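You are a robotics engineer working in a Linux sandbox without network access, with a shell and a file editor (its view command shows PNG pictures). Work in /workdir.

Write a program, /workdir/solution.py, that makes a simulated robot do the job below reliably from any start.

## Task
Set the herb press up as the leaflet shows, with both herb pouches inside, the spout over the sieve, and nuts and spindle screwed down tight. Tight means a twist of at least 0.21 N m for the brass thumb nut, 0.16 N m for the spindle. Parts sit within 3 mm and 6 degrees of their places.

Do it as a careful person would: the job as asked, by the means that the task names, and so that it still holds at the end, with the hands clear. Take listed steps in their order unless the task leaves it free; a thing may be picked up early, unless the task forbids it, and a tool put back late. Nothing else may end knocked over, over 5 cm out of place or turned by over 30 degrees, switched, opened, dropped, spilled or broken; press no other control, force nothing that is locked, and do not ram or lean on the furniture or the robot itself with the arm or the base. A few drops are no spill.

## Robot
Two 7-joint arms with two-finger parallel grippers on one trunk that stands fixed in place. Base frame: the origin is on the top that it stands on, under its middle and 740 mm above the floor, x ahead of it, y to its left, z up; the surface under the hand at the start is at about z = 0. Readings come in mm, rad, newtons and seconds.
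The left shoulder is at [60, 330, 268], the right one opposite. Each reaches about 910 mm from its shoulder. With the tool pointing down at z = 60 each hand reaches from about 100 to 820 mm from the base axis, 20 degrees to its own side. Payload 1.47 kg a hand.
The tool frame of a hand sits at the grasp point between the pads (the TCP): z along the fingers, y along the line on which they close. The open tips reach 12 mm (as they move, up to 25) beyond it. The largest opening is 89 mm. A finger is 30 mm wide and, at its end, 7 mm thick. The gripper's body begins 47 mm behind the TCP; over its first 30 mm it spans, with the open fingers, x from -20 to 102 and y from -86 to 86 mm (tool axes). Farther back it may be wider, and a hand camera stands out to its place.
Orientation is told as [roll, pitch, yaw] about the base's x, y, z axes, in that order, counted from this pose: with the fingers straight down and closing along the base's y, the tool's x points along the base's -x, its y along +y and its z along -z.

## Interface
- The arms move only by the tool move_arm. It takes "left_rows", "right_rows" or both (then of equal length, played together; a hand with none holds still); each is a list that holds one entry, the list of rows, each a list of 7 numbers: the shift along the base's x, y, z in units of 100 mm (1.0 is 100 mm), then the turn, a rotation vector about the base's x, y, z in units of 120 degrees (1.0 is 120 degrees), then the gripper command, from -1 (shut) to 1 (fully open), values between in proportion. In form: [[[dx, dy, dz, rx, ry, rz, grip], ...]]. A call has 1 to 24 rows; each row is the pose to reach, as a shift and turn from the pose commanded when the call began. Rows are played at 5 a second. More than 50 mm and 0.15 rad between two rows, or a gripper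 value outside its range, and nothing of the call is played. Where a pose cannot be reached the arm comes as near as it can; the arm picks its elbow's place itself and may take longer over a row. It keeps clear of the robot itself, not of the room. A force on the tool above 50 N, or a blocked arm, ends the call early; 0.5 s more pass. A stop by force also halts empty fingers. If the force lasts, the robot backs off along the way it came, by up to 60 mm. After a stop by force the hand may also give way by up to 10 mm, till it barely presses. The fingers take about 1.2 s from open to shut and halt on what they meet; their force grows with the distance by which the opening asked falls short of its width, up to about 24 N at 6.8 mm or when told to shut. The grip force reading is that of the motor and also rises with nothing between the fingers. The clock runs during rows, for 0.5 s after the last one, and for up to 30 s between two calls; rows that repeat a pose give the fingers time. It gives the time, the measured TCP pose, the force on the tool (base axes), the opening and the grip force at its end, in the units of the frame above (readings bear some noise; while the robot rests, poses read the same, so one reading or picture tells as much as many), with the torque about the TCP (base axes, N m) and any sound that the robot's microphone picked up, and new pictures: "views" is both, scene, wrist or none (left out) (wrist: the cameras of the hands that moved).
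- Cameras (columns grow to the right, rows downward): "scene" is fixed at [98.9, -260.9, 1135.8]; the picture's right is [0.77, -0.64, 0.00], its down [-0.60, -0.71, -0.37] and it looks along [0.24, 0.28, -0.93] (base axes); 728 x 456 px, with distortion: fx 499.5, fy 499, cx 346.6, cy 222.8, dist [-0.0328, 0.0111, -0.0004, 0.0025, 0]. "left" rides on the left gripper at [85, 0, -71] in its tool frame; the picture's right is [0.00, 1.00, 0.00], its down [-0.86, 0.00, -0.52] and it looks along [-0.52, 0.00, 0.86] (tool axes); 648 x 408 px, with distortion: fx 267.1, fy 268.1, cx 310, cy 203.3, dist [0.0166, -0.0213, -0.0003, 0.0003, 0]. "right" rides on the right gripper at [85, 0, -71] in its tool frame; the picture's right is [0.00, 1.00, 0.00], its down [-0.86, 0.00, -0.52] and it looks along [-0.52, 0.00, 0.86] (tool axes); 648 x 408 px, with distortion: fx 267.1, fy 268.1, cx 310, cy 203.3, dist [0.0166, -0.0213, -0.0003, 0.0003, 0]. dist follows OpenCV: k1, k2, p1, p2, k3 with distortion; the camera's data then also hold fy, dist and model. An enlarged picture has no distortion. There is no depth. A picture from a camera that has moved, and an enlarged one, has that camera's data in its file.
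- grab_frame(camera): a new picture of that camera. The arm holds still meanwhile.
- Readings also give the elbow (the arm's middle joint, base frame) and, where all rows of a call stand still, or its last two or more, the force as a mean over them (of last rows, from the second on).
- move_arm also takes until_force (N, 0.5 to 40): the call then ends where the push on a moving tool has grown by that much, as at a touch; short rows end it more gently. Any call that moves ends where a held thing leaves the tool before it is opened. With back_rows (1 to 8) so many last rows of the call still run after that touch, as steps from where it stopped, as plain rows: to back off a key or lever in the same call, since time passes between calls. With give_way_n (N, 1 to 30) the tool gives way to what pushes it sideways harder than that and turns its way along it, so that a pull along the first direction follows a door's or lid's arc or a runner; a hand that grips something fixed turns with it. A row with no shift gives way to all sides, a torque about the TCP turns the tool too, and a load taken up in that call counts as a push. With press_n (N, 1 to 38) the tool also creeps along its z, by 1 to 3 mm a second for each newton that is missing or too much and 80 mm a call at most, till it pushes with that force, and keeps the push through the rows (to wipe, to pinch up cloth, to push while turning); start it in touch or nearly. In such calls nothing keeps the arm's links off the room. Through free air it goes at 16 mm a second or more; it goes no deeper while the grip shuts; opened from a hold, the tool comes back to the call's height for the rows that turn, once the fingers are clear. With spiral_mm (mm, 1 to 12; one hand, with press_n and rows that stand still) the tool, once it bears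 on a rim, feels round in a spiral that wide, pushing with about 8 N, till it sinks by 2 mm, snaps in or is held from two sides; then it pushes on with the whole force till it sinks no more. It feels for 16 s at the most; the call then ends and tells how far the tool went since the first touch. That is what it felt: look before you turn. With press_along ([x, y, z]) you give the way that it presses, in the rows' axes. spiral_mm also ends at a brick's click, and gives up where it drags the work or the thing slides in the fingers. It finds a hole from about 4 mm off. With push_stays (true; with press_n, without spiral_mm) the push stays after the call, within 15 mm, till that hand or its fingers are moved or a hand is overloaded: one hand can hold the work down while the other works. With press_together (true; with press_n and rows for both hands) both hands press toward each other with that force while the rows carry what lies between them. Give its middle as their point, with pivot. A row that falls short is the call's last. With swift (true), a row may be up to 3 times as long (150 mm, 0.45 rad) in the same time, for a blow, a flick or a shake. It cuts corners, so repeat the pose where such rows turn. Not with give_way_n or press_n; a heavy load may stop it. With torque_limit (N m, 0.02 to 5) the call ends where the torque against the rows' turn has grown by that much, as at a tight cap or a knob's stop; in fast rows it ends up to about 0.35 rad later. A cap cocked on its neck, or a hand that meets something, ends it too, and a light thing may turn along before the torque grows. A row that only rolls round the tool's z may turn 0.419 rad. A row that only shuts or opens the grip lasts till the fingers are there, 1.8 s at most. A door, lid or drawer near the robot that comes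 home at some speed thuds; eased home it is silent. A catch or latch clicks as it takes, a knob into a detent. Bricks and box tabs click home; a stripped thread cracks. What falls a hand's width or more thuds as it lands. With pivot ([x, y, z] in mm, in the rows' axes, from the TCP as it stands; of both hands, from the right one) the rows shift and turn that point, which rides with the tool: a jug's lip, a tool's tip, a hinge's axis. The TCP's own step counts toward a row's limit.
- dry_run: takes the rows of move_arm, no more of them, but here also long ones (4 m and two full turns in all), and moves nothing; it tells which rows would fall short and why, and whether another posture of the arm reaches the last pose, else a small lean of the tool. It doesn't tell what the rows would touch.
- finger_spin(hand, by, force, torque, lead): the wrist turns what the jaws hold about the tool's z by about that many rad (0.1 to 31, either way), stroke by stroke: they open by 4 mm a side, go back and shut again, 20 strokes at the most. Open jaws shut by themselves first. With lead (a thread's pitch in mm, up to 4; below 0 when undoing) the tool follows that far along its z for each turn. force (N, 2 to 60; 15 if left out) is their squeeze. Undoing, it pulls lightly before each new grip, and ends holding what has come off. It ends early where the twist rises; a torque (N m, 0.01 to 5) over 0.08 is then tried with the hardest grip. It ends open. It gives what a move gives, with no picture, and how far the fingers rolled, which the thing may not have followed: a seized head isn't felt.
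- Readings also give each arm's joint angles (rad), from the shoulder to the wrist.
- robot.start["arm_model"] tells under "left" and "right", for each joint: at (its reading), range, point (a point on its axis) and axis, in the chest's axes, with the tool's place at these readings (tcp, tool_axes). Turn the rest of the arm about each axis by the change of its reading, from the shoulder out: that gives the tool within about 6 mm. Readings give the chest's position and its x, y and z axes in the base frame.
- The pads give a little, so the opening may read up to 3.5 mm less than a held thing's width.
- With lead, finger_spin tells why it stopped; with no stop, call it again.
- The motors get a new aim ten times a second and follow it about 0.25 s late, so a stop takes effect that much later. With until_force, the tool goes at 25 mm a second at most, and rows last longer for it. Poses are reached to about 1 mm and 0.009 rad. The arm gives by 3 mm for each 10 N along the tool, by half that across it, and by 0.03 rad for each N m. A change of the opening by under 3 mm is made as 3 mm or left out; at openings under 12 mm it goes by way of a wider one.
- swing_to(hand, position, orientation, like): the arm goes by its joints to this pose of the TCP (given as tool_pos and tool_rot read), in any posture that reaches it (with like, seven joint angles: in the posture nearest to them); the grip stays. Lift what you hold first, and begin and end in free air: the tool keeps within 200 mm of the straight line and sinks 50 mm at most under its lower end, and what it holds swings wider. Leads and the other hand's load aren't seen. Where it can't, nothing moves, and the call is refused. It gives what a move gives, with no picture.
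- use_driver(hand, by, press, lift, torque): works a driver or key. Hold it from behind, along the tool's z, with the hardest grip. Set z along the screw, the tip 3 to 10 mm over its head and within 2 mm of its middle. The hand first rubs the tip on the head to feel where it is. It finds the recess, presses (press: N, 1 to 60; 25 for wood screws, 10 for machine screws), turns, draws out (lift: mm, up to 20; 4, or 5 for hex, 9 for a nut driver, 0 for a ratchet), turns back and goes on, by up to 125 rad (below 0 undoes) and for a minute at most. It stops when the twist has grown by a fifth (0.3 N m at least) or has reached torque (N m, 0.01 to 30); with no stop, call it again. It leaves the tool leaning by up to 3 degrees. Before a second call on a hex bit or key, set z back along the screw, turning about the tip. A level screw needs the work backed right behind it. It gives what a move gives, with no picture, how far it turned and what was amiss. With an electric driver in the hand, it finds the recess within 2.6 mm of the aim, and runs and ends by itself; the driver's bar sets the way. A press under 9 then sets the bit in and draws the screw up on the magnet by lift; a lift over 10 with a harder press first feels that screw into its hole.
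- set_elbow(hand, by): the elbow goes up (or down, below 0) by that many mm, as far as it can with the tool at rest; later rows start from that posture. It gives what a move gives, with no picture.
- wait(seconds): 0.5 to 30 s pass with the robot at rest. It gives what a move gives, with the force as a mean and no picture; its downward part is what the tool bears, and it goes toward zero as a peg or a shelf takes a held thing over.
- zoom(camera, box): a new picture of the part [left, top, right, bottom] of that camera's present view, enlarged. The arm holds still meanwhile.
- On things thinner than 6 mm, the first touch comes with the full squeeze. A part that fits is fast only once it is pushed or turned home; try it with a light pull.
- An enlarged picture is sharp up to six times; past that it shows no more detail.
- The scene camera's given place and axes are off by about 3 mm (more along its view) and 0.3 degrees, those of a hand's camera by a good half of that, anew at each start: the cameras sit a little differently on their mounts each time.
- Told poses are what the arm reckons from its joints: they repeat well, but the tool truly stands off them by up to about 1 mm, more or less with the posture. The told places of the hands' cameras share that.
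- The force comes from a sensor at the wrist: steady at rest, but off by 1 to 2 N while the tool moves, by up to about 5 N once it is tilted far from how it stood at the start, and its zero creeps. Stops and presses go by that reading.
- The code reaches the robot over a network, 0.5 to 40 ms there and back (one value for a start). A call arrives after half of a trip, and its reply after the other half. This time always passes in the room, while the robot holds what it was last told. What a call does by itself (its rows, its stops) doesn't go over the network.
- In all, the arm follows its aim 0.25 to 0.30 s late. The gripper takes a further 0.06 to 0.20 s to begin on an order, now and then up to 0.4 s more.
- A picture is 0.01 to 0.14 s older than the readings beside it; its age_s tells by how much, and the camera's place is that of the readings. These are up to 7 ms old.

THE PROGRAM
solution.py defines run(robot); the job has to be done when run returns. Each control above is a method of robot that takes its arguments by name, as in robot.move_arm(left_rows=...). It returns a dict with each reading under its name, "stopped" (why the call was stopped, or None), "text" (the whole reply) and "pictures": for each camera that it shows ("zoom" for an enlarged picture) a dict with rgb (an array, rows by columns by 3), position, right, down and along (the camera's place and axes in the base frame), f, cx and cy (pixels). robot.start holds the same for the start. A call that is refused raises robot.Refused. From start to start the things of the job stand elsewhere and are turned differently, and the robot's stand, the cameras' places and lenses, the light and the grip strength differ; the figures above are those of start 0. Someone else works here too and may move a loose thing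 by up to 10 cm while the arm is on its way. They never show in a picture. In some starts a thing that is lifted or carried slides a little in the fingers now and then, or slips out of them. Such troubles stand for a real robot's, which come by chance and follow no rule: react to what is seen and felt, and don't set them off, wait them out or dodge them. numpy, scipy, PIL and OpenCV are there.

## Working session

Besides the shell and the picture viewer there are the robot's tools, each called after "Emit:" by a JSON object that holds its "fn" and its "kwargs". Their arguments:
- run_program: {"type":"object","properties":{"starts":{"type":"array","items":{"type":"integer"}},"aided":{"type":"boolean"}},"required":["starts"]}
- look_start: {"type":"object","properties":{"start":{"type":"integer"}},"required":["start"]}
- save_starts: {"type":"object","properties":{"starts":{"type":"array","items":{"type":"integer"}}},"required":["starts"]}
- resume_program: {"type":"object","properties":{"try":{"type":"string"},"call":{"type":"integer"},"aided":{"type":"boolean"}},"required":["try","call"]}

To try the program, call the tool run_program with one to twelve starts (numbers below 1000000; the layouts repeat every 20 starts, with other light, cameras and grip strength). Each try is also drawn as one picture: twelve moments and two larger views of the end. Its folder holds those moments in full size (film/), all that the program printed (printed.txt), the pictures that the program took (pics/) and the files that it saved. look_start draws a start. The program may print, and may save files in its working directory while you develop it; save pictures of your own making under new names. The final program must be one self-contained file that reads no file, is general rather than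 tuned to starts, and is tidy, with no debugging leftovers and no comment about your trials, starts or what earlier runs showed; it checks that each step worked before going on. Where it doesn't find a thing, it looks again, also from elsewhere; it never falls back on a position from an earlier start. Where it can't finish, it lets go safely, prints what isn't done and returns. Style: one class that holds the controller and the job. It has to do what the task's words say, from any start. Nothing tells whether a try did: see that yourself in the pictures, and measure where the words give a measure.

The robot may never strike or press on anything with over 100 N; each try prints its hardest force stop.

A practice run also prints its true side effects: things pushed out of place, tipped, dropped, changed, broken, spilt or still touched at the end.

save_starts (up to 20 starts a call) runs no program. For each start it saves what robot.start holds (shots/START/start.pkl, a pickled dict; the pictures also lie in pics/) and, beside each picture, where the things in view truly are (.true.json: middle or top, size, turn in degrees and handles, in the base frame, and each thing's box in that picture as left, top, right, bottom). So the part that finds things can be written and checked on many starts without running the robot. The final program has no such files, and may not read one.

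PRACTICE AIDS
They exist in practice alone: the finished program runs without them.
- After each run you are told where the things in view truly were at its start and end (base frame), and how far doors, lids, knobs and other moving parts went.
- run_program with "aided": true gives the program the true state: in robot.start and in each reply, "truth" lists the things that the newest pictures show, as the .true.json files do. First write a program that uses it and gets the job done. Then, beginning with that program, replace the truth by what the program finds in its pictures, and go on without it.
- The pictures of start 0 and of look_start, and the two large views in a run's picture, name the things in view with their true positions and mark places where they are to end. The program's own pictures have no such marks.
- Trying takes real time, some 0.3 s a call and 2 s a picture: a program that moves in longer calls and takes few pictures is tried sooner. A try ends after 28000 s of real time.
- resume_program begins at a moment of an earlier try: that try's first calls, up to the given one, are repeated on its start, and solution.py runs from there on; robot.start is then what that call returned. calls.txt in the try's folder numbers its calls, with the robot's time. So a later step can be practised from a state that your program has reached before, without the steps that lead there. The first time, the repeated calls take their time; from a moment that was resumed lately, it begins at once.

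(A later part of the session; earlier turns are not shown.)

```bash
cd /workdir && cat src/00_head.py src/20_arm.py
```

```text
import functools
import itertools
from types import SimpleNamespace as Rec

import cv2
import numpy as np
from scipy import ndimage
from scipy.spatial.transform import Rotation

HANDS = ("left", "right")
OTHER = {"left": "right", "right": "left"}
UP = np.array([0.0, 0.0, 1.0])
DOWNWARD = np.diag([-1.0, 1.0, -1.0])       # tool axes at roll = pitch = yaw = 0
FULL_OPENING = 89.0

# Balls that cover the right arm with all joints at zero: link, x, y, z from the shoulder, radius.
# The left arm is its mirror image.
ARM_BALLS = np.array([
    (0, 0, 0, -230, 62), (0, 0, 0, -160, 52), (1, 0, 0, -80, 52), (1, 0, 15, 0, 60),
    (2, 0, 85, 0, 60), (2, 0, 85, 60, 54), (2, 0, 55, 125, 58), (2, 0, 0, 150, 54), (2, 0, 0, 195, 50),
    (3, 25, 0, 245, 52), (3, 52, 5, 293, 60), (4, 52, -85, 293, 56), (4, 25, -85, 345, 50),
    (4, -10, -50, 400, 56), (4, -25, 0, 420, 52), (4, -25, 0, 470, 47), (5, -25, -15, 520, 48),
    (5, -25, -55, 575, 44), (5, -25, -60, 635, 46), (6, -25, 0, 635, 50), (6, -101, 0, 625, 50),
    (6, -101, 0, 690, 42)], float)
HAND_BALLS = np.array([(0, 0, -90, 90), (0, 0, -20, 70), (85, 0, -85, 40)], float)
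PARKED_BALLS = np.array([(0, 0, -230, 62), (0, 0, -160, 52), (0, 0, -80, 52), (0, 0, 0, 135), (0, 0, 110, 125)], float)
ARM_MARGIN = 14.0
WRIST_ROLL = 2.8
SWIVELS = (0.0, 0.45, -0.45, 0.9, -0.9)
TRAVEL_FLOOR = 50.0                         # swings pass over loose parts, wherever these may have been put


def require(condition, complaint):
    if not condition:
        raise RuntimeError(complaint)


def turn(vector):
    """Rotation matrix of a rotation vector."""
    return Rotation.from_rotvec(vector).as_matrix()


def yawed(angle):
    return turn(UP * angle)


def turn_between(first, second):
    """Rotation vector that takes the first axes to the second."""
    return Rotation.from_matrix(second @ np.swapaxes(first, -1, -2)).as_rotvec()


def pose(axes, origin):
    matrix = np.eye(4)
    matrix[:3, :3], matrix[:3, 3] = axes, origin
    return matrix


def heading(matrix):
    return np.arctan2(matrix[1, 0], matrix[0, 0])


def lean(matrix):
    """Angle between the z axis and the vertical."""
    return np.arccos(np.clip(matrix[2, 2], -1, 1))


def shifted(matrix, shift):
    return pose(matrix[:3, :3], matrix[:3, 3] + shift)


def alike(first, second):
    """Whether two poses are nearly the same."""
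    return np.linalg.norm((first - second)[:3, 3]) < 15 and np.linalg.norm(turn_between(first[:3, :3], second[:3, :3])) < 0.45


def apply(matrix, points):
    return np.asarray(points, float) @ matrix[:3, :3].T + matrix[:3, 3]


def box(xs, ys, zs, frame=np.eye(4)):
    spans = np.array([xs, ys, zs], float)
    return Rec(round=False, bore=0, frame=frame @ pose(np.eye(3), spans.mean(1)), half=np.ptp(spans, axis=1) / 2)


def cylinder(radius, zs, x=0, y=0, bore=0, frame=np.eye(4)):
    solid = box((x - radius, x + radius), (y - radius, y + radius), zs, frame)
    solid.round, solid.bore = True, bore
    return solid


def placed(matrix, solids):
    return [Rec(**{**vars(solid), "frame": matrix @ solid.frame}) for solid in solids]


def distance_to(solid, points):
    """Signed distance of points from a box or cylinder."""
    local = np.abs((points - solid.frame[:3, 3]) @ solid.frame[:3, :3])
    x, y, z = local[..., 0], local[..., 1], local[..., 2] - solid.half[2]
    if solid.round:
        radius = np.hypot(x, y)
        x = np.maximum(radius - solid.half[0], solid.bore - radius if solid.bore else -np.inf)
        return np.hypot(np.maximum(x, 0), np.maximum(z, 0)) + np.minimum(np.maximum(x, z), 0)
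    x, y = x - solid.half[0], y - solid.half[1]
    outside = np.sqrt(np.maximum(x, 0) ** 2 + np.maximum(y, 0) ** 2 + np.maximum(z, 0) ** 2)
    return outside + np.minimum(np.maximum(np.maximum(x, y), z), 0)


def ball_gap(first, first_radii, second, second_radii):
    """The least gap between two sets of balls, for each row of such sets."""
    squares = (first ** 2).sum(-1)[..., None] + (second ** 2).sum(-1)[..., None, :] - 2 * first @ np.swapaxes(second, -1, -2)
    return (np.sqrt(np.abs(squares)) - np.reshape(first_radii, (-1, 1)) - second_radii).min((-1, -2))


def surface_points(solid, step):
    """Points on the edges and faces of a solid, about step apart."""
    ticks = [np.linspace(-h, h, int(np.ceil(2 * h / step)) + 1) for h in solid.half]
    if solid.round:
        angles = np.linspace(0, 2 * np.pi, max(8, 3 * len(ticks[0])), endpoint=False)
        points = np.array([(solid.half[0] * np.cos(a), solid.half[0] * np.sin(a), z)
                           for a in angles for z in ticks[2]])
    else:
        points = np.array(list(itertools.product(*ticks)))
        points = points[np.isclose(np.abs(points), solid.half).any(1)]
    return apply(solid.frame, points)


def tip_reach(opening):
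    """How far the finger tips stand beyond the TCP: they swing on 55 mm links."""
    return np.sqrt(55.0 ** 2 - (opening / 2 - 9) ** 2) - 30.0


def hand_solids(opening):
    """The hand in tool axes; the two finger ends come first."""
    inner, tip = opening / 2, tip_reach(opening)
    layers = [(15, inner, inner + 7, tip - 12, tip), (15, inner, inner + 14, tip - 45, tip - 12),
              (19, inner / 2, inner + 26, -60, tip - 45), (10, 40, inner / 2 + 64, -88, -42)]
    fingers = [box((-x, x), (side * y0, side * y1), (z0, z1)) for x, y0, y1, z0, z1 in layers for side in (1, -1)]
    return fingers + [box((-21, 21), (-54, 54), (-78, -47)), box((-32, 32), (-52, 52), (-150, -78)),
                      cylinder(42, (-180, -120)), box((-62, -30), (-19, 19), (-126, -90)),
                      box((74, 114), (-17, 17), (-104, -62)), box((30, 80), (-8, 8), (-140, -90))]


@functools.cache
def hand_points(opening):
    return [surface_points(solid, 11 if i < 4 else 24) for i, solid in enumerate(hand_solids(opening))]


class HerbPress:
    """Assembles the herb press with whichever arm suits each step."""

    def __init__(self, robot):
        self.robot = robot
        self.reading = robot.start
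        self.chains = {hand: self.zero_chain(hand) for hand in HANDS}
        self.grip = {hand: 1.0 for hand in HANDS}
        self.mount = {hand: np.eye(4) for hand in HANDS}
        self.load = {hand: None for hand in HANDS}
        self.aim = {hand: self.tool(hand) for hand in HANDS}
        self.lens = {hand: Rec(seat=np.linalg.inv(self.tool(hand)) @ camera_pose(picture), focal=picture["f"],
                               centre=np.array([picture["cx"], picture["cy"]]),
                               size=np.array(picture["rgb"].shape[1::-1]), offset=np.zeros(3), rows=0.6 * np.eye(7)[3:6])
                     for hand, picture in robot.start["pictures"].items() if hand in HANDS}
        self.places = {}
        self.last_seen = {}
        self.in_press = []
        self.off_centre = set()
        self.blocked = []
        self.held = None
        self.solids = {"mast": [cylinder(48, (0, 90), x=-5), box((-110, 78), (-26, 26), (70, 125)),
                                cylinder(24, (0, 640), frame=pose(turn([0, -0.253, 0]), [-6, 0, 110])),
                                box((-210, -50), (-90, 90), (690, 900))]}
        self.rng = np.random.default_rng(0)

    # ------------------------------------------------------------------ arm model

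    def zero_chain(self, hand):
        """The arm's joint axes, tool and covering balls with all joints at zero."""
        model = self.robot.start["arm_model"][hand]
        points = np.array(model["point"], float) + self.robot.start["chest position"]
        axes = np.array(model["axis"], float)
        axes /= np.linalg.norm(axes, axis=1, keepdims=True)
        tool = pose(Rotation.from_matrix(np.array(model["tool_axes"]).T).as_matrix(),
                    np.add(model["tcp"], self.robot.start["chest position"]))
        for i, angle in enumerate(model["at"]):
            back = turn(-angle * axes[i])
            undo = pose(back, points[i] - back @ points[i])
            points[i:], axes[i:], tool = apply(undo, points[i:]), axes[i:] @ back.T, undo @ tool
        mirror = [1, -1 if hand == "left" else 1, 1]
        return Rec(points=points, axes=axes, tool=tool, limits=np.array(model["range"], float),
                   balls=points[0] + ARM_BALLS[:, 1:4] * mirror, sense=np.sign(axes[6] @ tool[:3, 2]))

    def links(self, hand, joints):
        """For each row of joint angles the poses of base and links; the last one is the tool's."""
        chain = self.chains[hand]
        poses = np.tile(np.eye(4), (len(joints), 9, 1, 1))
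        for i in range(7):
            step = np.tile(np.eye(4), (len(joints), 1, 1))
            step[:, :3, :3] = turn(joints[:, i:i + 1] * chain.axes[i])
            step[:, :3, 3] = chain.points[i] - step[:, :3, :3] @ chain.points[i]
            poses[:, i + 1] = poses[:, i] @ step
        poses[:, 8] = poses[:, 7] @ chain.tool
        return poses

    def solve(self, hand, targets, seeds, keep_swivel=True):
        """Joint angles for tool poses, and which of them are reached well inside the joints' ranges."""
        chain, joints = self.chains[hand], np.array(seeds, float)
        for _ in range(30):
            poses = self.links(hand, joints)
            error = np.hstack([(targets[:, :3, 3] - poses[:, 8, :3, 3]) / 300,
                               turn_between(poses[:, 8, :3, :3], targets[:, :3, :3])])
            reached = np.abs(error).max(1) < 3e-4
            if reached.all():
                break
            axes = np.einsum("nkij,kj->nki", poses[:, :7, :3, :3], chain.axes)
            points = np.einsum("nkij,kj->nki", poses[:, :7, :3, :3], chain.points) + poses[:, :7, :3, 3]
            rates = np.concatenate([np.cross(axes, poses[:, 8:, :3, 3] - points) / 300, axes], 2)
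            if keep_swivel:
                rates[:, 2] = 0
            normal = np.swapaxes(rates, 1, 2) @ rates + 1e-3 * np.eye(6)
            step = (rates @ np.linalg.solve(normal, error[..., None]))[..., 0]
            joints += step / np.maximum(1, np.abs(step).max(1, keepdims=True) / 0.5)
        joints = (joints + np.pi) % (2 * np.pi) - np.pi
        inside = ((joints > chain.limits[:, 0] + 0.07) & (joints < chain.limits[:, 1] - 0.07)).all(1)
        return joints, reached & inside & (joints[:, 3] > 0.62)

    def postures(self, hand, targets, swivels):
        """Elbow-up postures for each tool pose and each angle of the upper arm's roll joint."""
        chain = self.chains[hand]
        targets = np.repeat(targets, len(swivels), 0)
        wrist = targets[:, :3, 3] - 247 * targets[:, :3, 2] - chain.points[0]
        bearing = np.arctan2(wrist[:, 1], wrist[:, 0])
        heading = np.arctan2(-targets[:, 0, 1], targets[:, 1, 1])
        seeds = np.tile([0, -0.2, 0, 2.0, 0, 1.3, 0], (len(targets), 1))
        seeds[:, 2] = np.tile(swivels, len(targets) // len(swivels))
        seeds[:, 0] = bearing * chain.axes[0, 2] - seeds[:, 2]
        seeds[:, 6] = (bearing - heading) * chain.axes[0, 2] - np.pi
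        return self.solve(hand, targets, seeds)

    def ball_centres(self, hand, poses):
        links = poses[:, ARM_BALLS[:, 0].astype(int)]
        return np.einsum("nkij,kj->nki", links[..., :3, :3], self.chains[hand].balls) + links[..., :3, 3]

    def outline(self, hand, joints):
        """Centres and radii of balls that cover arm and hand, for each row of joint angles."""
        poses = self.links(hand, joints)
        centres = HAND_BALLS[:, :3] @ np.swapaxes(poses[:, 8, :3, :3], 1, 2) + poses[:, 8:, :3, 3]
        return (np.concatenate([self.ball_centres(hand, poses), centres], 1),
                np.concatenate([ARM_BALLS[:, 4], HAND_BALLS[:, 3]]))

    def cloud(self, tools, opening, load):
        """Points all over hand and load for each tool pose; those of the finger ends come first."""
        local = np.vstack(hand_points(round(opening)) + [surface_points(solid, 14) for solid in load or []])
        return local @ np.swapaxes(tools[:, :3, :3], 1, 2) + tools[:, None, :3, 3]

    def clearance(self, hand, joints, opening, load=None, ignore=(), alone=False):
        """For each row of joint angles, how far arm, hand and load stay from all that is known.

        With alone, only the other arm's column and shoulder count, for the rest of it can make way.
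        """
        if len(joints) > 200:
            return np.concatenate([self.clearance(hand, part, opening, load, ignore, alone)
                                   for part in np.array_split(joints, len(joints) // 200 + 1)])
        poses = self.links(hand, joints)
        balls, radii = self.ball_centres(hand, poses), ARM_BALLS[:, 4] + ARM_MARGIN
        points = self.cloud(poses[:, 8], opening, load)
        first = sum(map(len, hand_points(round(opening))[:4])) if "bench" in ignore else 0
        least = np.minimum((balls[:, 4:, 2] - radii[4:]).min(1), points[:, first:, 2].min(1))
        for name, solids in self.solids.items():
            for solid in solids if name not in ignore else []:
                least = np.minimum(least, (distance_to(solid, balls[:, 4:]) - radii[4:]).min(1))
                near = distance_to(solid, poses[:, 8, :3, 3]) < 230
                least[near] = np.minimum(least[near], distance_to(solid, points[near]).min(1))
        if alone:
            centres, sizes = self.chains[OTHER[hand]].points[0] + PARKED_BALLS[:, :3], PARKED_BALLS[:, 3]
        else:
            (centres,), sizes = self.outline(OTHER[hand], self.joints(OTHER[hand])[None])
        return np.min([least, ball_gap(points[:, ::4], 0, balls[:, :9], radii[:9]),
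                       ball_gap(balls[:, 17:], radii[17:], balls[:, :7], ARM_BALLS[:7, 4]),
                       ball_gap(balls, radii, centres, sizes + ARM_MARGIN),
                       ball_gap(points[:, ::4], 0, centres, sizes + ARM_MARGIN)], axis=0)

    def rate(self, hand, routes, opening, load=None, ignore=(), alone=False):
        """The best posture for each route (a row of tool poses): its joints all along, its clearance and its cost."""
        routes, count = np.array(routes), len(SWIVELS)
        joints, valid = self.postures(hand, routes[:, 0], SWIVELS)
        index, track = np.nonzero(valid)[0] // count, joints[valid][:, None]
        for step in range(1, routes.shape[1]):
            if len(index):
                joints, valid = self.solve(hand, routes[index, step], track[:, -1], keep_swivel=False)
                index, track = index[valid], np.concatenate([track, joints[:, None]], 1)[valid]
        if not len(index):
            return []
        gaps = self.clearance(hand, track.reshape(-1, 7), opening, load, ignore, alone).reshape(len(index), -1)
        costs = (np.maximum(0, 1 - gaps / 22) ** 2).max(1) * 12 + (np.maximum(0, 1 - gaps / 45) ** 2).mean(1) * 2
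        costs += 0.3 * np.abs(track[:, 0, 2]) + 0.12 * np.abs(track[:, 0] - self.joints(hand)).sum(1)
        spare = np.minimum(track - self.chains[hand].limits[:, 0], self.chains[hand].limits[:, 1] - track)
        costs += 4 * np.maximum(0, 1 - spare / 0.25).max((1, 2))
        costs += self.rng.uniform(0, 0.3, len(costs))
        best = [min(np.nonzero(index == i)[0], key=costs.__getitem__) for i in np.unique(index)]
        options = [Rec(hand=hand, index=index[i], route=routes[index[i]], joints=track[i], gap=gaps[i].min(),
                       cost=costs[i]) for i in best]
        return sorted((option for option in options if option.gap > 2), key=lambda option: option.cost)

    # ------------------------------------------------------------------ motion

    def call(self, name, **arguments):
        try:
            reply = getattr(self.robot, name)(**arguments)
        except self.robot.Refused as refusal:
            raise RuntimeError(f"{name} was refused: {refusal}") from refusal
        self.trace("  call", name, reply) if reply.get("stopped") else None
        if "t" in reply and "left_tool_pos" in reply:
            self.reading = reply
        return reply

    def joints(self, hand):
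        return np.array(self.reading[hand + "_joint angles"], float)

    def tool(self, hand):
        axes = Rotation.from_euler("xyz", self.reading[hand + "_tool_rot"]).as_matrix() @ DOWNWARD
        return pose(axes, self.reading[hand + "_tool_pos"])

    def opening(self, hand):
        return self.reading[hand + "_grip_width"]

    def force(self, hand):
        return np.array(self.reading[hand + "_ft_force"], float)

    def play(self, hand, steps, **options):
        """Play (shift, rotation vector) steps with the present grip. False if something stopped them."""
        rows = [[*map(float, np.divide(shift, 100)), *map(float, np.divide(spin, 2 * np.pi / 3)), self.grip[hand]]
                for shift, spin in steps]
        stopped = self.call("move_arm", **{hand + "_rows": [rows]}, **options)["stopped"]
        shift, spin = steps[-1]
        aim = pose(turn(spin) @ self.aim[hand][:3, :3], self.aim[hand][:3, 3] + shift)
        astray = np.linalg.norm(aim[:3, 3] - self.tool(hand)[:3, 3]) > 6
        self.aim[hand] = self.tool(hand) if stopped or astray or "press_n" in options else aim
        return not stopped

    def nudge(self, hand, shift, spin=(0, 0, 0), step=25.0, swing=0.12, **options):
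        """Move the tool along a straight line, by step mm and swing rad a row if the call has rows enough."""
        shift, spin = np.asarray(shift, float), np.asarray(spin, float)
        count = int(np.ceil(np.clip(max(np.linalg.norm(shift) / step, np.linalg.norm(spin) / swing), 1, 23)))
        shares = [(k + 1) / count for k in range(count)] + [1.0]
        return self.play(hand, [(shift * share, spin * share) for share in shares], **options)

    def wrist(self, hand):
        """How far the wrist has rolled about the tool's z, in the sense that tightens."""
        return self.joints(hand)[6] * self.chains[hand].sense

    def roll(self, hand, angle, pitch=0.0, **options):
        """Roll the tool about its z, following a thread of that pitch. False if something stopped it."""
        half = self.aim[hand][:3, 2] * angle / 2
        return all(self.nudge(hand, half * pitch / (2 * np.pi), half, swing=0.36, **options) for _ in range(2))

    def glide(self, hand, target, **options):
        """Move the tool straight to a pose that its camera has given. False if it does not get there."""
        aim = shifted(self.aim[hand], self.lens[hand].offset)
        return (self.nudge(hand, target[:3, 3] - aim[:3, 3], turn_between(aim[:3, :3], target[:3, :3]), **options)
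                and np.linalg.norm((self.tool(hand) - target)[:3, 3]) < 5)

    def set_opening(self, hand, opening):
        self.grip[hand] = float(np.clip(2 * opening / FULL_OPENING - 1, -1, 1))
        self.nudge(hand, (0, 0, 0))

    def lifted(self, hand, postures, height):
        """The postures with the tool brought up to at least that height, where the arm can do so."""
        tools = self.links(hand, postures)[:, 8]
        tools[:, 2, 3] = np.maximum(tools[:, 2, 3], height)
        joints, valid = self.solve(hand, tools, postures)
        return np.where(valid[:, None], joints, postures)

    def find_way(self, hand, goal):
        """Joint-space waypoints to the goal: straight, else over the top, else by a detour."""
        start, opening, load = self.joints(hand), self.opening(hand), self.load[hand]

        def measure(joints):
            """Clearance, height of the lowest point over the travel floor, and where the hand is, seen from above."""
            lowest = self.cloud(self.links(hand, joints)[:, 8], opening, load)[..., 2].min(1)
            return (self.clearance(hand, joints, opening, load), lowest - TRAVEL_FLOOR,
                    self.outline(hand, joints)[0][:, -len(HAND_BALLS):, :2])

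        def clear(margin, *stops):
            """Whether the way keeps the margin. Near tight ends it need only widen as the hand moves aside."""
            for first, last in zip(stops, stops[1:]):
                gaps, heights, spots = measure(np.linspace(first, last, int(np.abs(last - first).max() / 0.035) + 2))
                aside = np.linalg.norm(spots[:, None] - end_spots, axis=3).max(2)
                needed = np.maximum(end_gaps + 0.15 * aside, np.minimum(end_gaps + aside, 5)).min(1) - 2
                if (gaps < np.minimum(needed, margin)).any() or \
                        (heights < np.minimum((end_heights + aside).min(1) - 2, 18)).any():
                    return False
            return True

        end_gaps, end_heights, end_spots = measure(np.array([start, goal]))
        require(end_gaps[1] > 0, f"the {hand} arm has no room where it is to go")
        if clear(18, start, goal):
            return [goal]
        limits = self.chains[hand].limits
        for margin, detours in ((18, 0), (18, 40), (10, 0), (6, 120)):
            for height in (140, 190, 240, 290, 350, 420):
                first, last = self.lifted(hand, np.array([start, goal]), height)
                if not clear(margin, last, goal):
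                    continue
                if load and not detours:        # a load stays low for as long as it can
                    vias = start + np.outer((0.7, 0.5, 0.3), last - start)
                    low = self.links(hand, vias)[:, 8]
                    low[:, 2, 3] = self.tool(hand)[2, 3]
                    vias, valid = self.solve(hand, low, vias)
                    for via in vias[valid]:
                        if clear(margin, start, via, last):
                            return [via, last, goal]
                if not clear(margin, start, first):
                    continue
                if not detours and clear(margin, first, last):
                    return [first, last, goal]
                vias = (first + last) / 2 + self.rng.normal(size=(detours + 1, 7)) * [.4, .4, .4, .4, .2, .3, .6]
                vias = np.clip(vias, limits[:, 0] + 0.12, limits[:, 1] - 0.12)
                vias = vias[self.clearance(hand, vias, opening, load) > margin]
                for via in sorted(vias, key=lambda q: np.abs(2 * q - first - last).sum())[:detours // 8]:
                    if clear(margin, first, via, last):
                        return [first, via, last, goal]
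        raise RuntimeError(f"the {hand} arm finds no clear way")

    def carry(self, hand, joints):
        """Follow the way to a near posture at a gentle pace, so that a load that slips is not flung."""
        def steps(count):
            tools = self.links(hand, np.linspace(self.joints(hand), joints, count + 1))[:, 8]
            return np.stack([(tools - self.aim[hand])[:, :3, 3], turn_between(self.aim[hand][:3, :3], tools[:, :3, :3])], 1)

        count = int(np.ceil((np.linalg.norm(np.diff(steps(20), axis=0), axis=2) * 20 / [24, 0.13]).max()))
        if count > 18:
            self.carry(hand, (self.joints(hand) + joints) / 2)
            return self.carry(hand, joints)
        require(self.play(hand, steps(count)[1:]), f"the {hand} arm was stopped on its way")

    def travel(self, hand, goal):
        """Swing to a posture along a checked way."""
        for waypoint in self.find_way(hand, goal):
            start = self.joints(hand)
            change = np.abs(waypoint - start)
            count = int(np.ceil(max(change[:6].max() / 0.7, change[6] / 2.0))) if change.max() > 0.01 else 0
            for k in range(count):
                joints = start + (waypoint - start) * (k + 1) / count
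                if self.load[hand]:
                    self.carry(hand, joints)
                    if np.abs(self.joints(hand) - joints).max() < 0.08:
                        continue
                tool = self.links(hand, joints[None])[0, 8]
                angles = Rotation.from_matrix(tool[:3, :3] @ DOWNWARD).as_euler("xyz")
                stopped = self.call("swing_to", hand=hand, position=tool[:3, 3].tolist(),
                                    orientation=angles.tolist(), like=joints.tolist())["stopped"]
                self.aim[hand] = self.tool(hand) if stopped else tool
                require(not stopped, f"the {hand} arm was stopped on its way")

    def make_way(self, hand, postures):
        """Park the other arm clear of the hand's way through these postures, unless it is clear already."""
        other, stops = OTHER[hand], np.vstack([self.joints(hand), postures])
        way = np.vstack([np.linspace(start, end, 6) for route in (stops, self.lifted(hand, stops, 290))
                         for start, end in zip(route, route[1:])])
        centres, radii = self.outline(hand, way)
        swivel, tilt, bearing, bend = self.rng.uniform((-1.4, -0.8, -1.6, 0.9), (1.4, 0.4, 1.0, 2.4), (500, 4)).T
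        now = self.joints(other)
        joints = np.column_stack([bearing - swivel, tilt, swivel, bend, 0 * tilt, np.pi - tilt - bend, now[6] + 0 * tilt])
        joints = np.vstack([now, joints[self.clearance(other, joints, self.opening(other)) > 22]])
        balls, sizes = self.outline(other, joints)
        gaps = np.min([ball_gap(balls[:, 4:], sizes[4:], some, radii) for some in centres], axis=0)
        costs = 12 * np.abs(joints - now).sum(1) - np.minimum(gaps, 110) + 0.3 * np.maximum(0, 300 - balls[:, -2, 2])
        for i in np.argsort(costs)[:8] if gaps[0] < 70 else ():
            try:
                return self.travel(other, joints[i])
            except RuntimeError:
                continue

    def go(self, hand, postures):
        """Clear the way for all the postures and swing to the first."""
        self.make_way(hand, postures)
        self.travel(hand, postures[0])
```

```bash
cd /workdir && cat src/50_job.py
```

```text
    # ------------------------------------------------------------------ planning

    def options(self, hand, routes, points, opening, ignore):
        """The hand's options for routes at whose start its camera should see the points."""
        options = self.rate(hand, routes, opening, ignore=ignore, alone=True)
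        screens = [solid for solid in self.screens(*ignore) if distance_to(solid, points[0]) < 110]
        for option in options:
            option.cost += 8 * hidden(screens, points, apply(option.route[0], self.lens[hand].seat[:3, 3]), 0).mean()
        return options

    def ways_to_take(self, hand, name, grasps, spare):
        """The hand's options for gripping a part, with the fingers opened so much wider than it."""
        place, shape = self.places[name], SHAPES[kind_of(name)]
        ways = [(grasp, twist) for grasp in grasps for twist in twists_of(kind_of(name), place)
                if from_above(place @ twist @ grasp.tool, grasp.width)]
        if not ways:
            return []
        heights = apply(place, shape.bounds)[:, 2]
        rise = max(80 - heights.min(), heights.max() + 55 - (place @ grasps[0].tool)[2, 3])
        routes = [[shifted(place @ twist @ grasp.tool, share * rise * UP) for share in (1, 0.5, 0)] for grasp, twist in ways]
        perched = distance_to(self.solids["block"][0], self.last_seen[name] * [1, 1, 0] + UP) < 0
        below = ["block"] if perched else self.in_press if heights.min() > 10 else []
        options = self.options(hand, routes, apply(place, shape.patch[0, ::3]), grasps[0].width + spare,
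                               (name, "bench", *below))
        for option in options:
            (option.grasp, option.twist), option.rise, option.spare = ways[option.index], rise, spare
            if any(way.hand == hand and alike(way.route[-1], option.route[-1]) for way in self.blocked):
                option.cost, option.gap = option.cost + 12, 1
        return options

    def ways_to_put(self, hand, name, grasps, step):
        """The hand's options for bringing a part that it holds by one of the grasps to one of the step's seats."""
        base = self.places.get(step.base, np.eye(4))
        ways = [(grasp, seat) for grasp in grasps for seat in step.seats if from_above(seat @ grasp.tool, grasp.width)]
        if not ways:
            return []
        wait = (step.drop + step.depth + HOVER) * UP
        routes = [[shifted(base @ seat @ grasp.tool, lift) for lift in (wait + [step.aside, 0, 0], wait, step.drop * UP)]
                  for grasp, seat in ways]
        mouth = apply(base @ step.seat, ring(20, step.drop + step.depth + 1)[0, ::4])
        options = self.options(hand, routes, mouth, grasps[0].width + 10, (name, "bench", *self.in_press))
        for option in options:
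            (option.grasp, option.seat), option.step = ways[option.index], step
            option.cost += 3 * abs(option.joints[0, 6] * self.chains[hand].sense + 2.5) if step.thread else 0     # a wrist wound back
        return options

    def plans(self, name, families, step, spare=16):
        """Pairs of a way to take the part and a way to put it down, the best first. A family's grasps share a width."""
        pairs = []
        for hand, grasps in itertools.product(HANDS, families):
            takes = self.ways_to_take(hand, name, grasps, spare)
            puts = self.ways_to_put(hand, name, grasps, step) if takes else []
            pairs += [(take, put) for take in takes for put in puts if take.grasp is put.grasp]
        return sorted(pairs, key=lambda pair: pair[0].cost + pair[1].cost + pair[0].grasp.cost
                      + 0.1 * np.abs(pair[0].joints[0] - pair[1].joints[0]).sum())

    def plans_ahead(self, name):
        """Plans that bring a part to its seat, or the lying spindle into the block's hole."""
        place = self.places[name]
        if name == "spindle" and lean(place) > 0.3:
            return self.plans(name, [KNOB_GRASPS], INTO_HOLE, 18)
        return self.plans(name, [upright_grasps(kind_of(name))], STEPS[name])

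    def free_step(self, name, rest):
        """A step that lays a part in that rest on free spots of the bench, before or beside the press."""
        shape, frame, screens = SHAPES[kind_of(name)], self.places["frame"][:3, 3], self.screens(name)
        rolls = twists_of(kind_of(name), rest) if abs(rest[2, 2]) < 0.98 else [np.eye(4)]
        spots, seats = grid((140, 300, 0), 20) + [370, frame[1] / 2, 0], []
        room = np.min([distance_to(solid, spots + 15 * UP) for solid in screens], axis=0)
        worth = np.minimum(room, 110) - 0.12 * np.linalg.norm(spots - frame, axis=1) + self.rng.uniform(0, 10, len(spots))
        for _ in range(4):
            spot = spots[worth.argmax()]
            worth[np.linalg.norm(spots - spot, axis=1) < 90] = -np.inf
            seats += [at(*spot) @ twist @ rest @ roll for twist in twists(8) for roll in rolls]
        step = make_step(seats[0], seats[0][2, 3] + 55, 6, None, base=None)
        step.seats = [seat for seat in seats
                      if min(distance_to(solid, apply(seat, shape.bounds)).min() for solid in screens) > 18]
        return step

    def leads_on(self, name, seat):
        """Whether the part could well be brought ahead from that seat."""
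        place = self.places[name]
        self.note(name, seat)
        plans = self.plans_ahead(name)
        self.note(name, place)
        return any(min(take.gap, 3 * put.gap) > 12 for take, put in plans)

    def plan_relocation(self, name, room):
        """A plan that moves a part to a spot from where it can be brought ahead, or at least turns it that way."""
        kind, place = kind_of(name), self.places[name]
        for rest in landings(kind):
            if lean(rest) > lean(place) + 0.25:
                break
            step, usual = self.free_step(name, rest), rest is SHAPES[kind].rests[0]
            families = (grasps_between(kind, place, rest) if lean(place) > 0.2
                        else [upright_grasps(kind, (0, 0.15, -0.15, 0.3, -0.3, 0.5, -0.5, 0.7, -0.7))])
            for spare in (16, 8):
                plans = [plan for plan in self.plans(name, families, step, spare) if plan[0].gap > room]
                for _ in range(8):
                    if plans and (not usual or self.leads_on(name, plans[0][1].seat)):
                        return plans[0]
                    plans = [plan for plan in plans if plan[1].seat is not plans[0][1].seat]
        return None

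    def next_move(self, name):
        """Which part to move, and how: this one ahead or to a better spot, else a close neighbour out of its way."""
        ahead = self.plans_ahead(name)[:1]
        if ahead and ahead[0][0].gap > 8:
            return name, *ahead[0]
        outline = apply(self.places[name], SHAPES[kind_of(name)].bounds)
        gaps = {other: min(distance_to(solid, outline).min() for solid in self.solids[other])
                for other in STEPS if other in self.places and other not in self.in_press}
        for part in [name] + sorted((other for other in gaps if other != name and gaps[other] < 45), key=gaps.get):
            if plan := self.plan_relocation(part, 5):
                return part, *plan
        plans = [plan for plan in (*ahead, self.plan_relocation(name, 0)) if plan]
        require(plans, "no arm can take it")
        return name, *max(plans, key=lambda plan: plan[0].gap)

    # ------------------------------------------------------------------ taking and placing

    def resight(self, name, way, within=np.inf):
        """Note anew a part that is to be taken. False unless it shows within so many mm of where it was."""
        known, spot = self.places[name], (way.twist @ way.grasp.tool)[:3, 3]
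        place = self.sight_part(self.look(way.hand, apply(known, SHAPES[kind_of(name)].bounds), 20), name)
        if place is None or np.linalg.norm(apply(place, spot) - apply(known, spot)) > within:
            return False
        self.note(name, place)
        way.twist = min(twists_of(kind_of(name), place), key=lambda twist: np.linalg.norm(
            turn_between(way.route[0][:3, :3], (place @ twist @ way.grasp.tool)[:3, :3])))
        return True

    def reach_round(self, name, way):
        """Bring the open fingers down round a part. If it then seems to have moved, go up and look again."""
        hand = way.hand
        for last in (False, True):
            if not self.resight(name, way):
                self.forget(name)
                raise RuntimeError("it is no longer where it was")
            grip = self.places[name] @ way.twist @ way.grasp.tool
            self.glide(hand, shifted(grip, way.rise * UP))
            if not self.glide(hand, grip, until_force=5):
                self.blocked.append(way)
                raise RuntimeError("the fingers do not get down round it")
            if self.resight(name, way, 3.5) or last:
                break
            self.glide(hand, shifted(grip, way.rise * UP))
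        closer = self.places[name] @ way.twist @ way.grasp.tool
        if np.linalg.norm((closer - grip)[:3, 3]) > 1.5:
            self.glide(hand, closer, until_force=4)

    def take(self, name, way):
        """From over a part: look at it from close by, grip it and lift it."""
        hand, width = way.hand, way.grasp.width
        self.set_opening(hand, width + way.spare)
        self.reach_round(name, way)
        self.set_opening(hand, width - 4 if kind_of(name) == "pouch" else 0)
        self.trace("   grip", self.opening(hand), self.reading[hand + "_finger_force"], self.force(hand))
        origin = self.places[name] @ way.twist
        off = np.linalg.inv(self.tool(hand)) @ origin @ way.grasp.tool      # the pads square and centre the part
        place = pose(turn(turn_between(np.eye(3), off[:3, :3]) * [0, 1, 0]), off[:3, 3] * [1, 0, 1]) @ np.linalg.inv(way.grasp.tool)
        self.forget(name)
        self.held = Rec(name=name, hand=hand, grasp=way.grasp, origin=origin, place=place)
        self.load[hand] = placed(place, SHAPES[kind_of(name)].solids)
        require(self.holding(), "the fingers did not close on it")
        require(self.nudge(hand, way.rise * UP) and self.holding(), "it slipped while it was lifted")
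        self.trace("   lifted", self.opening(hand), self.reading[hand + "_finger_force"], self.force(hand))

    def holding(self):
        """Whether the fingers stand as they do on the part that they took."""
        held = self.held
        under, over = (7, 4) if held.name == "spindle" else (3.5, 3)
        return -under < self.opening(held.hand) - held.grasp.width < over

    def line_up(self, way):
        """Sight the held part and its seat together. Gives the tool's pose for where the part is let go."""
        hand, step, shape = way.hand, way.step, SHAPES[kind_of(self.held.name)]
        base = self.places.get(step.base, np.eye(4))
        shot = self.look(hand, np.vstack([apply(self.tool(hand) @ self.held.place, shape.bounds),
                                          apply(base @ way.seat, ring(45, step.drop + step.depth)[0])]), 8)
        place = self.sight_load(shot)
        screens = placed(place, shape.solids)
        if step.base:
            base = self.sight_base(shot, step.base, screens)
        target = shifted(self.places.get(step.base, base) @ way.seat, (step.drop + base[2, 3]) * UP)
        if len(step.seats) > 2:
            target[:3, :3] = turn(np.cross(place[:3, 2], target[:3, 2])) @ place[:3, :3]
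        return target @ np.linalg.inv(self.held.place)

    def lower(self, way, spread):
        """Try the held part on the middle of its support and on spots so far round it. True if it got in.

        Once it is in, it is slid to its proper place, so that small errors do not add up from part to part.
        """
        hand, step = way.hand, way.step
        goal, middle = self.line_up(way), np.zeros(3)
        if step.support in self.in_press:
            middle[:2] = (self.places[step.support] - self.places["frame"] @ step.seat)[:2, 3]
        self.glide(hand, shifted(goal, middle + (step.depth + HOVER) * UP))
        beyond = 0 if step.drop and not step.thread else 3
        for aside in middle + spread * PECKS:
            if not self.glide(hand, shifted(goal, aside + (step.depth + 4) * UP), until_force=4):
                return False
            self.glide(hand, shifted(goal, aside - beyond * UP), step=1.2, until_force=3)
            self.trace("   down", aside, self.tool(hand)[:3, 3] + self.lens[hand].offset - goal[:3, 3], self.force(hand), self.opening(hand))
            require(self.holding(), "it slipped over its seat")
            if self.tool(hand)[2, 3] < goal[2, 3] + step.slack:
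                if not step.thread and np.linalg.norm(aside) > 0.6:
                    self.nudge(hand, 0.2 * UP - aside, step=0.5, until_force=3)
                return True
            self.nudge(hand, 4 * UP)
        return False

    def start_thread(self, hand):
        """Press the held part on its thread and turn it as far as the wrist goes. True if it then withstands a pull."""
        room = WRIST_ROLL - self.wrist(hand)
        for _ in range(2):
            pivot = (self.tool(hand) @ self.held.place - self.tool(hand))[:3, 3]
            self.nudge(hand, (0, 0, 0), -room / 2 * UP, press_n=4, press_along=[0, 0, -1], pivot=pivot.tolist(),
                       torque_limit=0.15)
            self.trace("   turned", (self.tool(hand) @ self.held.place)[:3, 3], self.joints(hand)[6], self.force(hand), self.reading[hand + "_moment"])
        caught = not self.nudge(hand, 5 * UP, step=1, until_force=3)
        self.trace("   pulled", caught, (self.tool(hand) @ self.held.place)[:3, 3], self.force(hand))
        return caught

    def let_go(self, rise):
        hand, kind, opening = self.held.hand, kind_of(self.held.name), self.opening(self.held.hand)
        for extra in (1.5, HOLDS[kind].release) if kind == "pouch" else (HOLDS[kind].release,):     # it is to fall straight
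            self.set_opening(hand, opening + extra)
        self.held = self.load[hand] = None
        self.nudge(hand, rise * UP)
        self.trace("   let go", self.opening(hand), self.force(hand))

    def put(self, way):
        """Carry the held part to its seat, set it in and draw the hand back."""
        hand, name, step = way.hand, self.held.name, way.step
        for attempt in range(3):
            self.go(hand, way.joints)
            require(self.holding(), "it slipped on the way")
            if self.lower(way, 1 + 0.6 * attempt) and (not step.thread or self.start_thread(hand)):
                place = self.tool(hand) @ self.held.place
                self.let_go(min(step.depth, 15) + 45)
                return self.note(name, place if step.thread else shifted(place, -step.drop * UP))
            self.nudge(hand, (way.route[0] - self.tool(hand))[2, 3] * UP, until_force=8)
        raise RuntimeError("it does not go into its seat")

    def recover(self):
        """After a trouble: put down what is still held, and raise the hands."""
        if self.held:
            hand, name = self.held.hand, self.held.name
            self.call("wait", seconds=1.0)
            self.last_seen[name] = self.tool(hand)[:3, 3]
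            if not self.holding():
                self.let_go(0)
        for hand in HANDS:
            if self.tool(hand)[2, 3] < 110:
                self.nudge(hand, (110 - self.tool(hand)[2, 3]) * UP, until_force=8)
        if self.held:
            hand, name = self.held.hand, self.held.name
            grasp, origin = self.held.grasp, self.held.origin
            steps = [self.free_step(name, rest) for rest in landings(kind_of(name))]
            steps = [INTO_HOLE] if name == "spindle" and abs(grasp.tool[2, 2]) > 0.9 else steps
            steps.append(make_step(origin, origin[2, 3] + 55, 6, None, ways=1, base=None))
            ways = next(filter(None, (self.ways_to_put(hand, name, [grasp], step) for step in steps)), None)
            require(ways, "there is no spot to put it down")
            self.put(min(ways, key=lambda way: way.cost))

    # ------------------------------------------------------------------ the job

    def sits(self, hand, name):
        """Whether a part sits in its seat; if it sits askew there, it stays noted where it is.

        A part that is a little off centre is set in once more, and then left as it is.
        """
        if STEPS[name].thread:
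            if self.sight_screwed(hand, name) is not None:
                return True
        else:
            tolerance = 4 if name in self.off_centre else 2.5
            for attempt in range(3):
                hand = self.hover_seat(name) if attempt else hand
                if self.sight_seated(hand, name, [0], 2.8, (1.5, 1.5, 0.4, 0.02, 0.02, 0.05)):
                    off = self.off_seat(name)
                    if np.hypot(*off[:2, 3]) < tolerance and lean(off) < 0.07 and (name != "pan" or abs(heading(off)) < 0.06):
                        return True
                    self.off_centre.add(name)
        if not self.sight_seated(hand, name, np.arange(0, 15, 1.5), 7, (3, 3, 2, 0.08, 0.08, 0.1)):
            self.forget(name)
        return False

    def install(self, name):
        """Put a part in its place, by way of the block's hole or a better spot if need be."""
        self.recover()
        hand = None
        for _ in range(9):
            spot = self.last_seen.get(name, np.zeros(3))
            if spot[2] > 25 and np.linalg.norm((spot - self.seat_of(name)[:3, 3])[:2]) < 60:
                if self.sits(hand or self.hover_seat(name), name):
                    return self.in_press.append(name)
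                print(f"{name}: it does not sit right")
            for part in STEPS:
                if part not in self.places and (part == name or part in self.last_seen):
                    self.look_for(part)
            part, take, put = self.next_move(name)
            hand = take.hand if part == name else None
            self.trace("take", part, take.hand, round(take.gap), round(put.gap), put.step.base, take.joints[0], put.joints[0])
            self.go(take.hand, np.vstack([take.joints, put.joints]))
            self.take(part, take)
            self.put(put)
            if lean(put.seat) > 0.2:
                self.look_for(part)     # it may have rolled or settled
        raise RuntimeError("no arm can bring it to its seat")

    def reach_thread(self, name):
        """Bring open fingers round a part on its thread. Gives the hand, and how high the part stands over its seat."""
        hold, grasp = HOLDS[kind_of(name)], upright_grasps(kind_of(name))[0].tool
        routes = [[shifted(self.places[name] @ twist @ grasp, lift * UP) for lift in (50, 0)] for twist in hold.twists]
        ways = [way for hand in HANDS for way in self.rate(hand, routes, hold.width + 14, ignore=self.in_press, alone=True)]
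        require(ways, "no arm reaches it")
        way = min(ways, key=lambda way: way.cost)
        hand, rolled = way.hand, np.tile(way.joints[0], (5, 1))
        rolled[1:, 6] = (-3, -1, 1, 3)
        self.go(hand, rolled)
        self.set_opening(hand, hold.width + hold.release)
        height = self.sight_screwed(hand, name)
        require(height is not None, "it does not show on its thread")
        self.go(hand, rolled)
        grips = [at(*self.places[name][:3, 3], heading(self.places[name])) @ twist @ grasp for twist in hold.twists]
        grip = min(grips, key=lambda grip: np.linalg.norm(turn_between(self.tool(hand)[:3, :3], grip[:3, :3])))
        self.glide(hand, shifted(grip, 25 * UP))
        require(self.glide(hand, grip, until_force=5), "the fingers met something on the way down")
        return hand, height

    def tighten(self, name):
        """Screw a part whose thread has caught down: in long strokes while it runs freely, then to its twist."""
        hold, thread = HOLDS[kind_of(name)], STEPS[name].thread
        hand, height = self.reach_thread(name)
        free = (height - thread.bears) / thread.pitch * 2 * np.pi
        while free > 1:
            self.roll(hand, -np.floor((self.wrist(hand) + WRIST_ROLL) / (np.pi / 3)) * np.pi / 3)
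            self.set_opening(hand, 0)
            stroke = min(free, WRIST_ROLL - self.wrist(hand))
            self.trace("   shut", self.opening(hand), self.force(hand), self.reading[hand + "_moment"])
            free = free - stroke if self.roll(hand, stroke, thread.pitch, torque_limit=0.15) else 0
            self.trace("   stroke", round(stroke, 2), round(free, 1), self.tool(hand)[:3, 3], self.wrist(hand), self.force(hand), self.reading[hand + "_moment"])
            self.set_opening(hand, hold.width + hold.release)
        for _ in range(3):
            stopped = self.call("finger_spin", hand=hand, by=16, force=20, torque=thread.torque, lead=thread.pitch)["stopped"]
            self.trace("   spun", self.tool(hand)[:3, 3], self.reading[hand + "_tool_rot"], self.opening(hand), self.reading["text"].split("\n")[-3:])
            if stopped:
                break
        self.aim[hand] = self.tool(hand)
        self.probe(hand, name)
        self.set_opening(hand, hold.width + hold.release)
        self.nudge(hand, 50 * UP)
        height = self.sight_screwed(hand, name)
        require(stopped and "twist" in stopped, "it did not come tight")
        require(height is not None and height < thread.bears + 1.5, "it binds before it is down")

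    def persist(self, action, subject, tries=3):
        """Do something, and do it again while it goes wrong."""
        for left in reversed(range(tries)):
            try:
                return action(subject)
            except RuntimeError as trouble:
                print(f"{subject}: {trouble}")
                self.trace("ERROR", subject, trouble)
                if not left:
                    raise

    def withdraw(self):
        """Bring both hands well clear of the press."""
        for hand in HANDS:
            if np.linalg.norm((self.tool(hand) - self.places["frame"])[:2, 3]) < 200:
                self.overview(hand, self.places["frame"][1, 3] + (300 if hand == "left" else -240), near=True)

    def run(self):
        undone = list(STEPS)
        try:
            self.survey()
            for name, step in STEPS.items():
                self.trace("STEP", name)
                self.persist(self.install, name, tries=8)
                if step.thread:
                    self.persist(self.tighten, name)
                undone.remove(name)
        except RuntimeError as trouble:
            print(f"Not done: {', '.join(undone)} ({trouble})")
        try:
            self.recover()
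        except RuntimeError as trouble:
            print(f"A part could not be put down: {trouble}")
        if "frame" in self.places:
            self.withdraw()
        if not undone:
            print("The herb press is set up and screwed down tight.")


def run(robot):
    HerbPress(robot).run()
```

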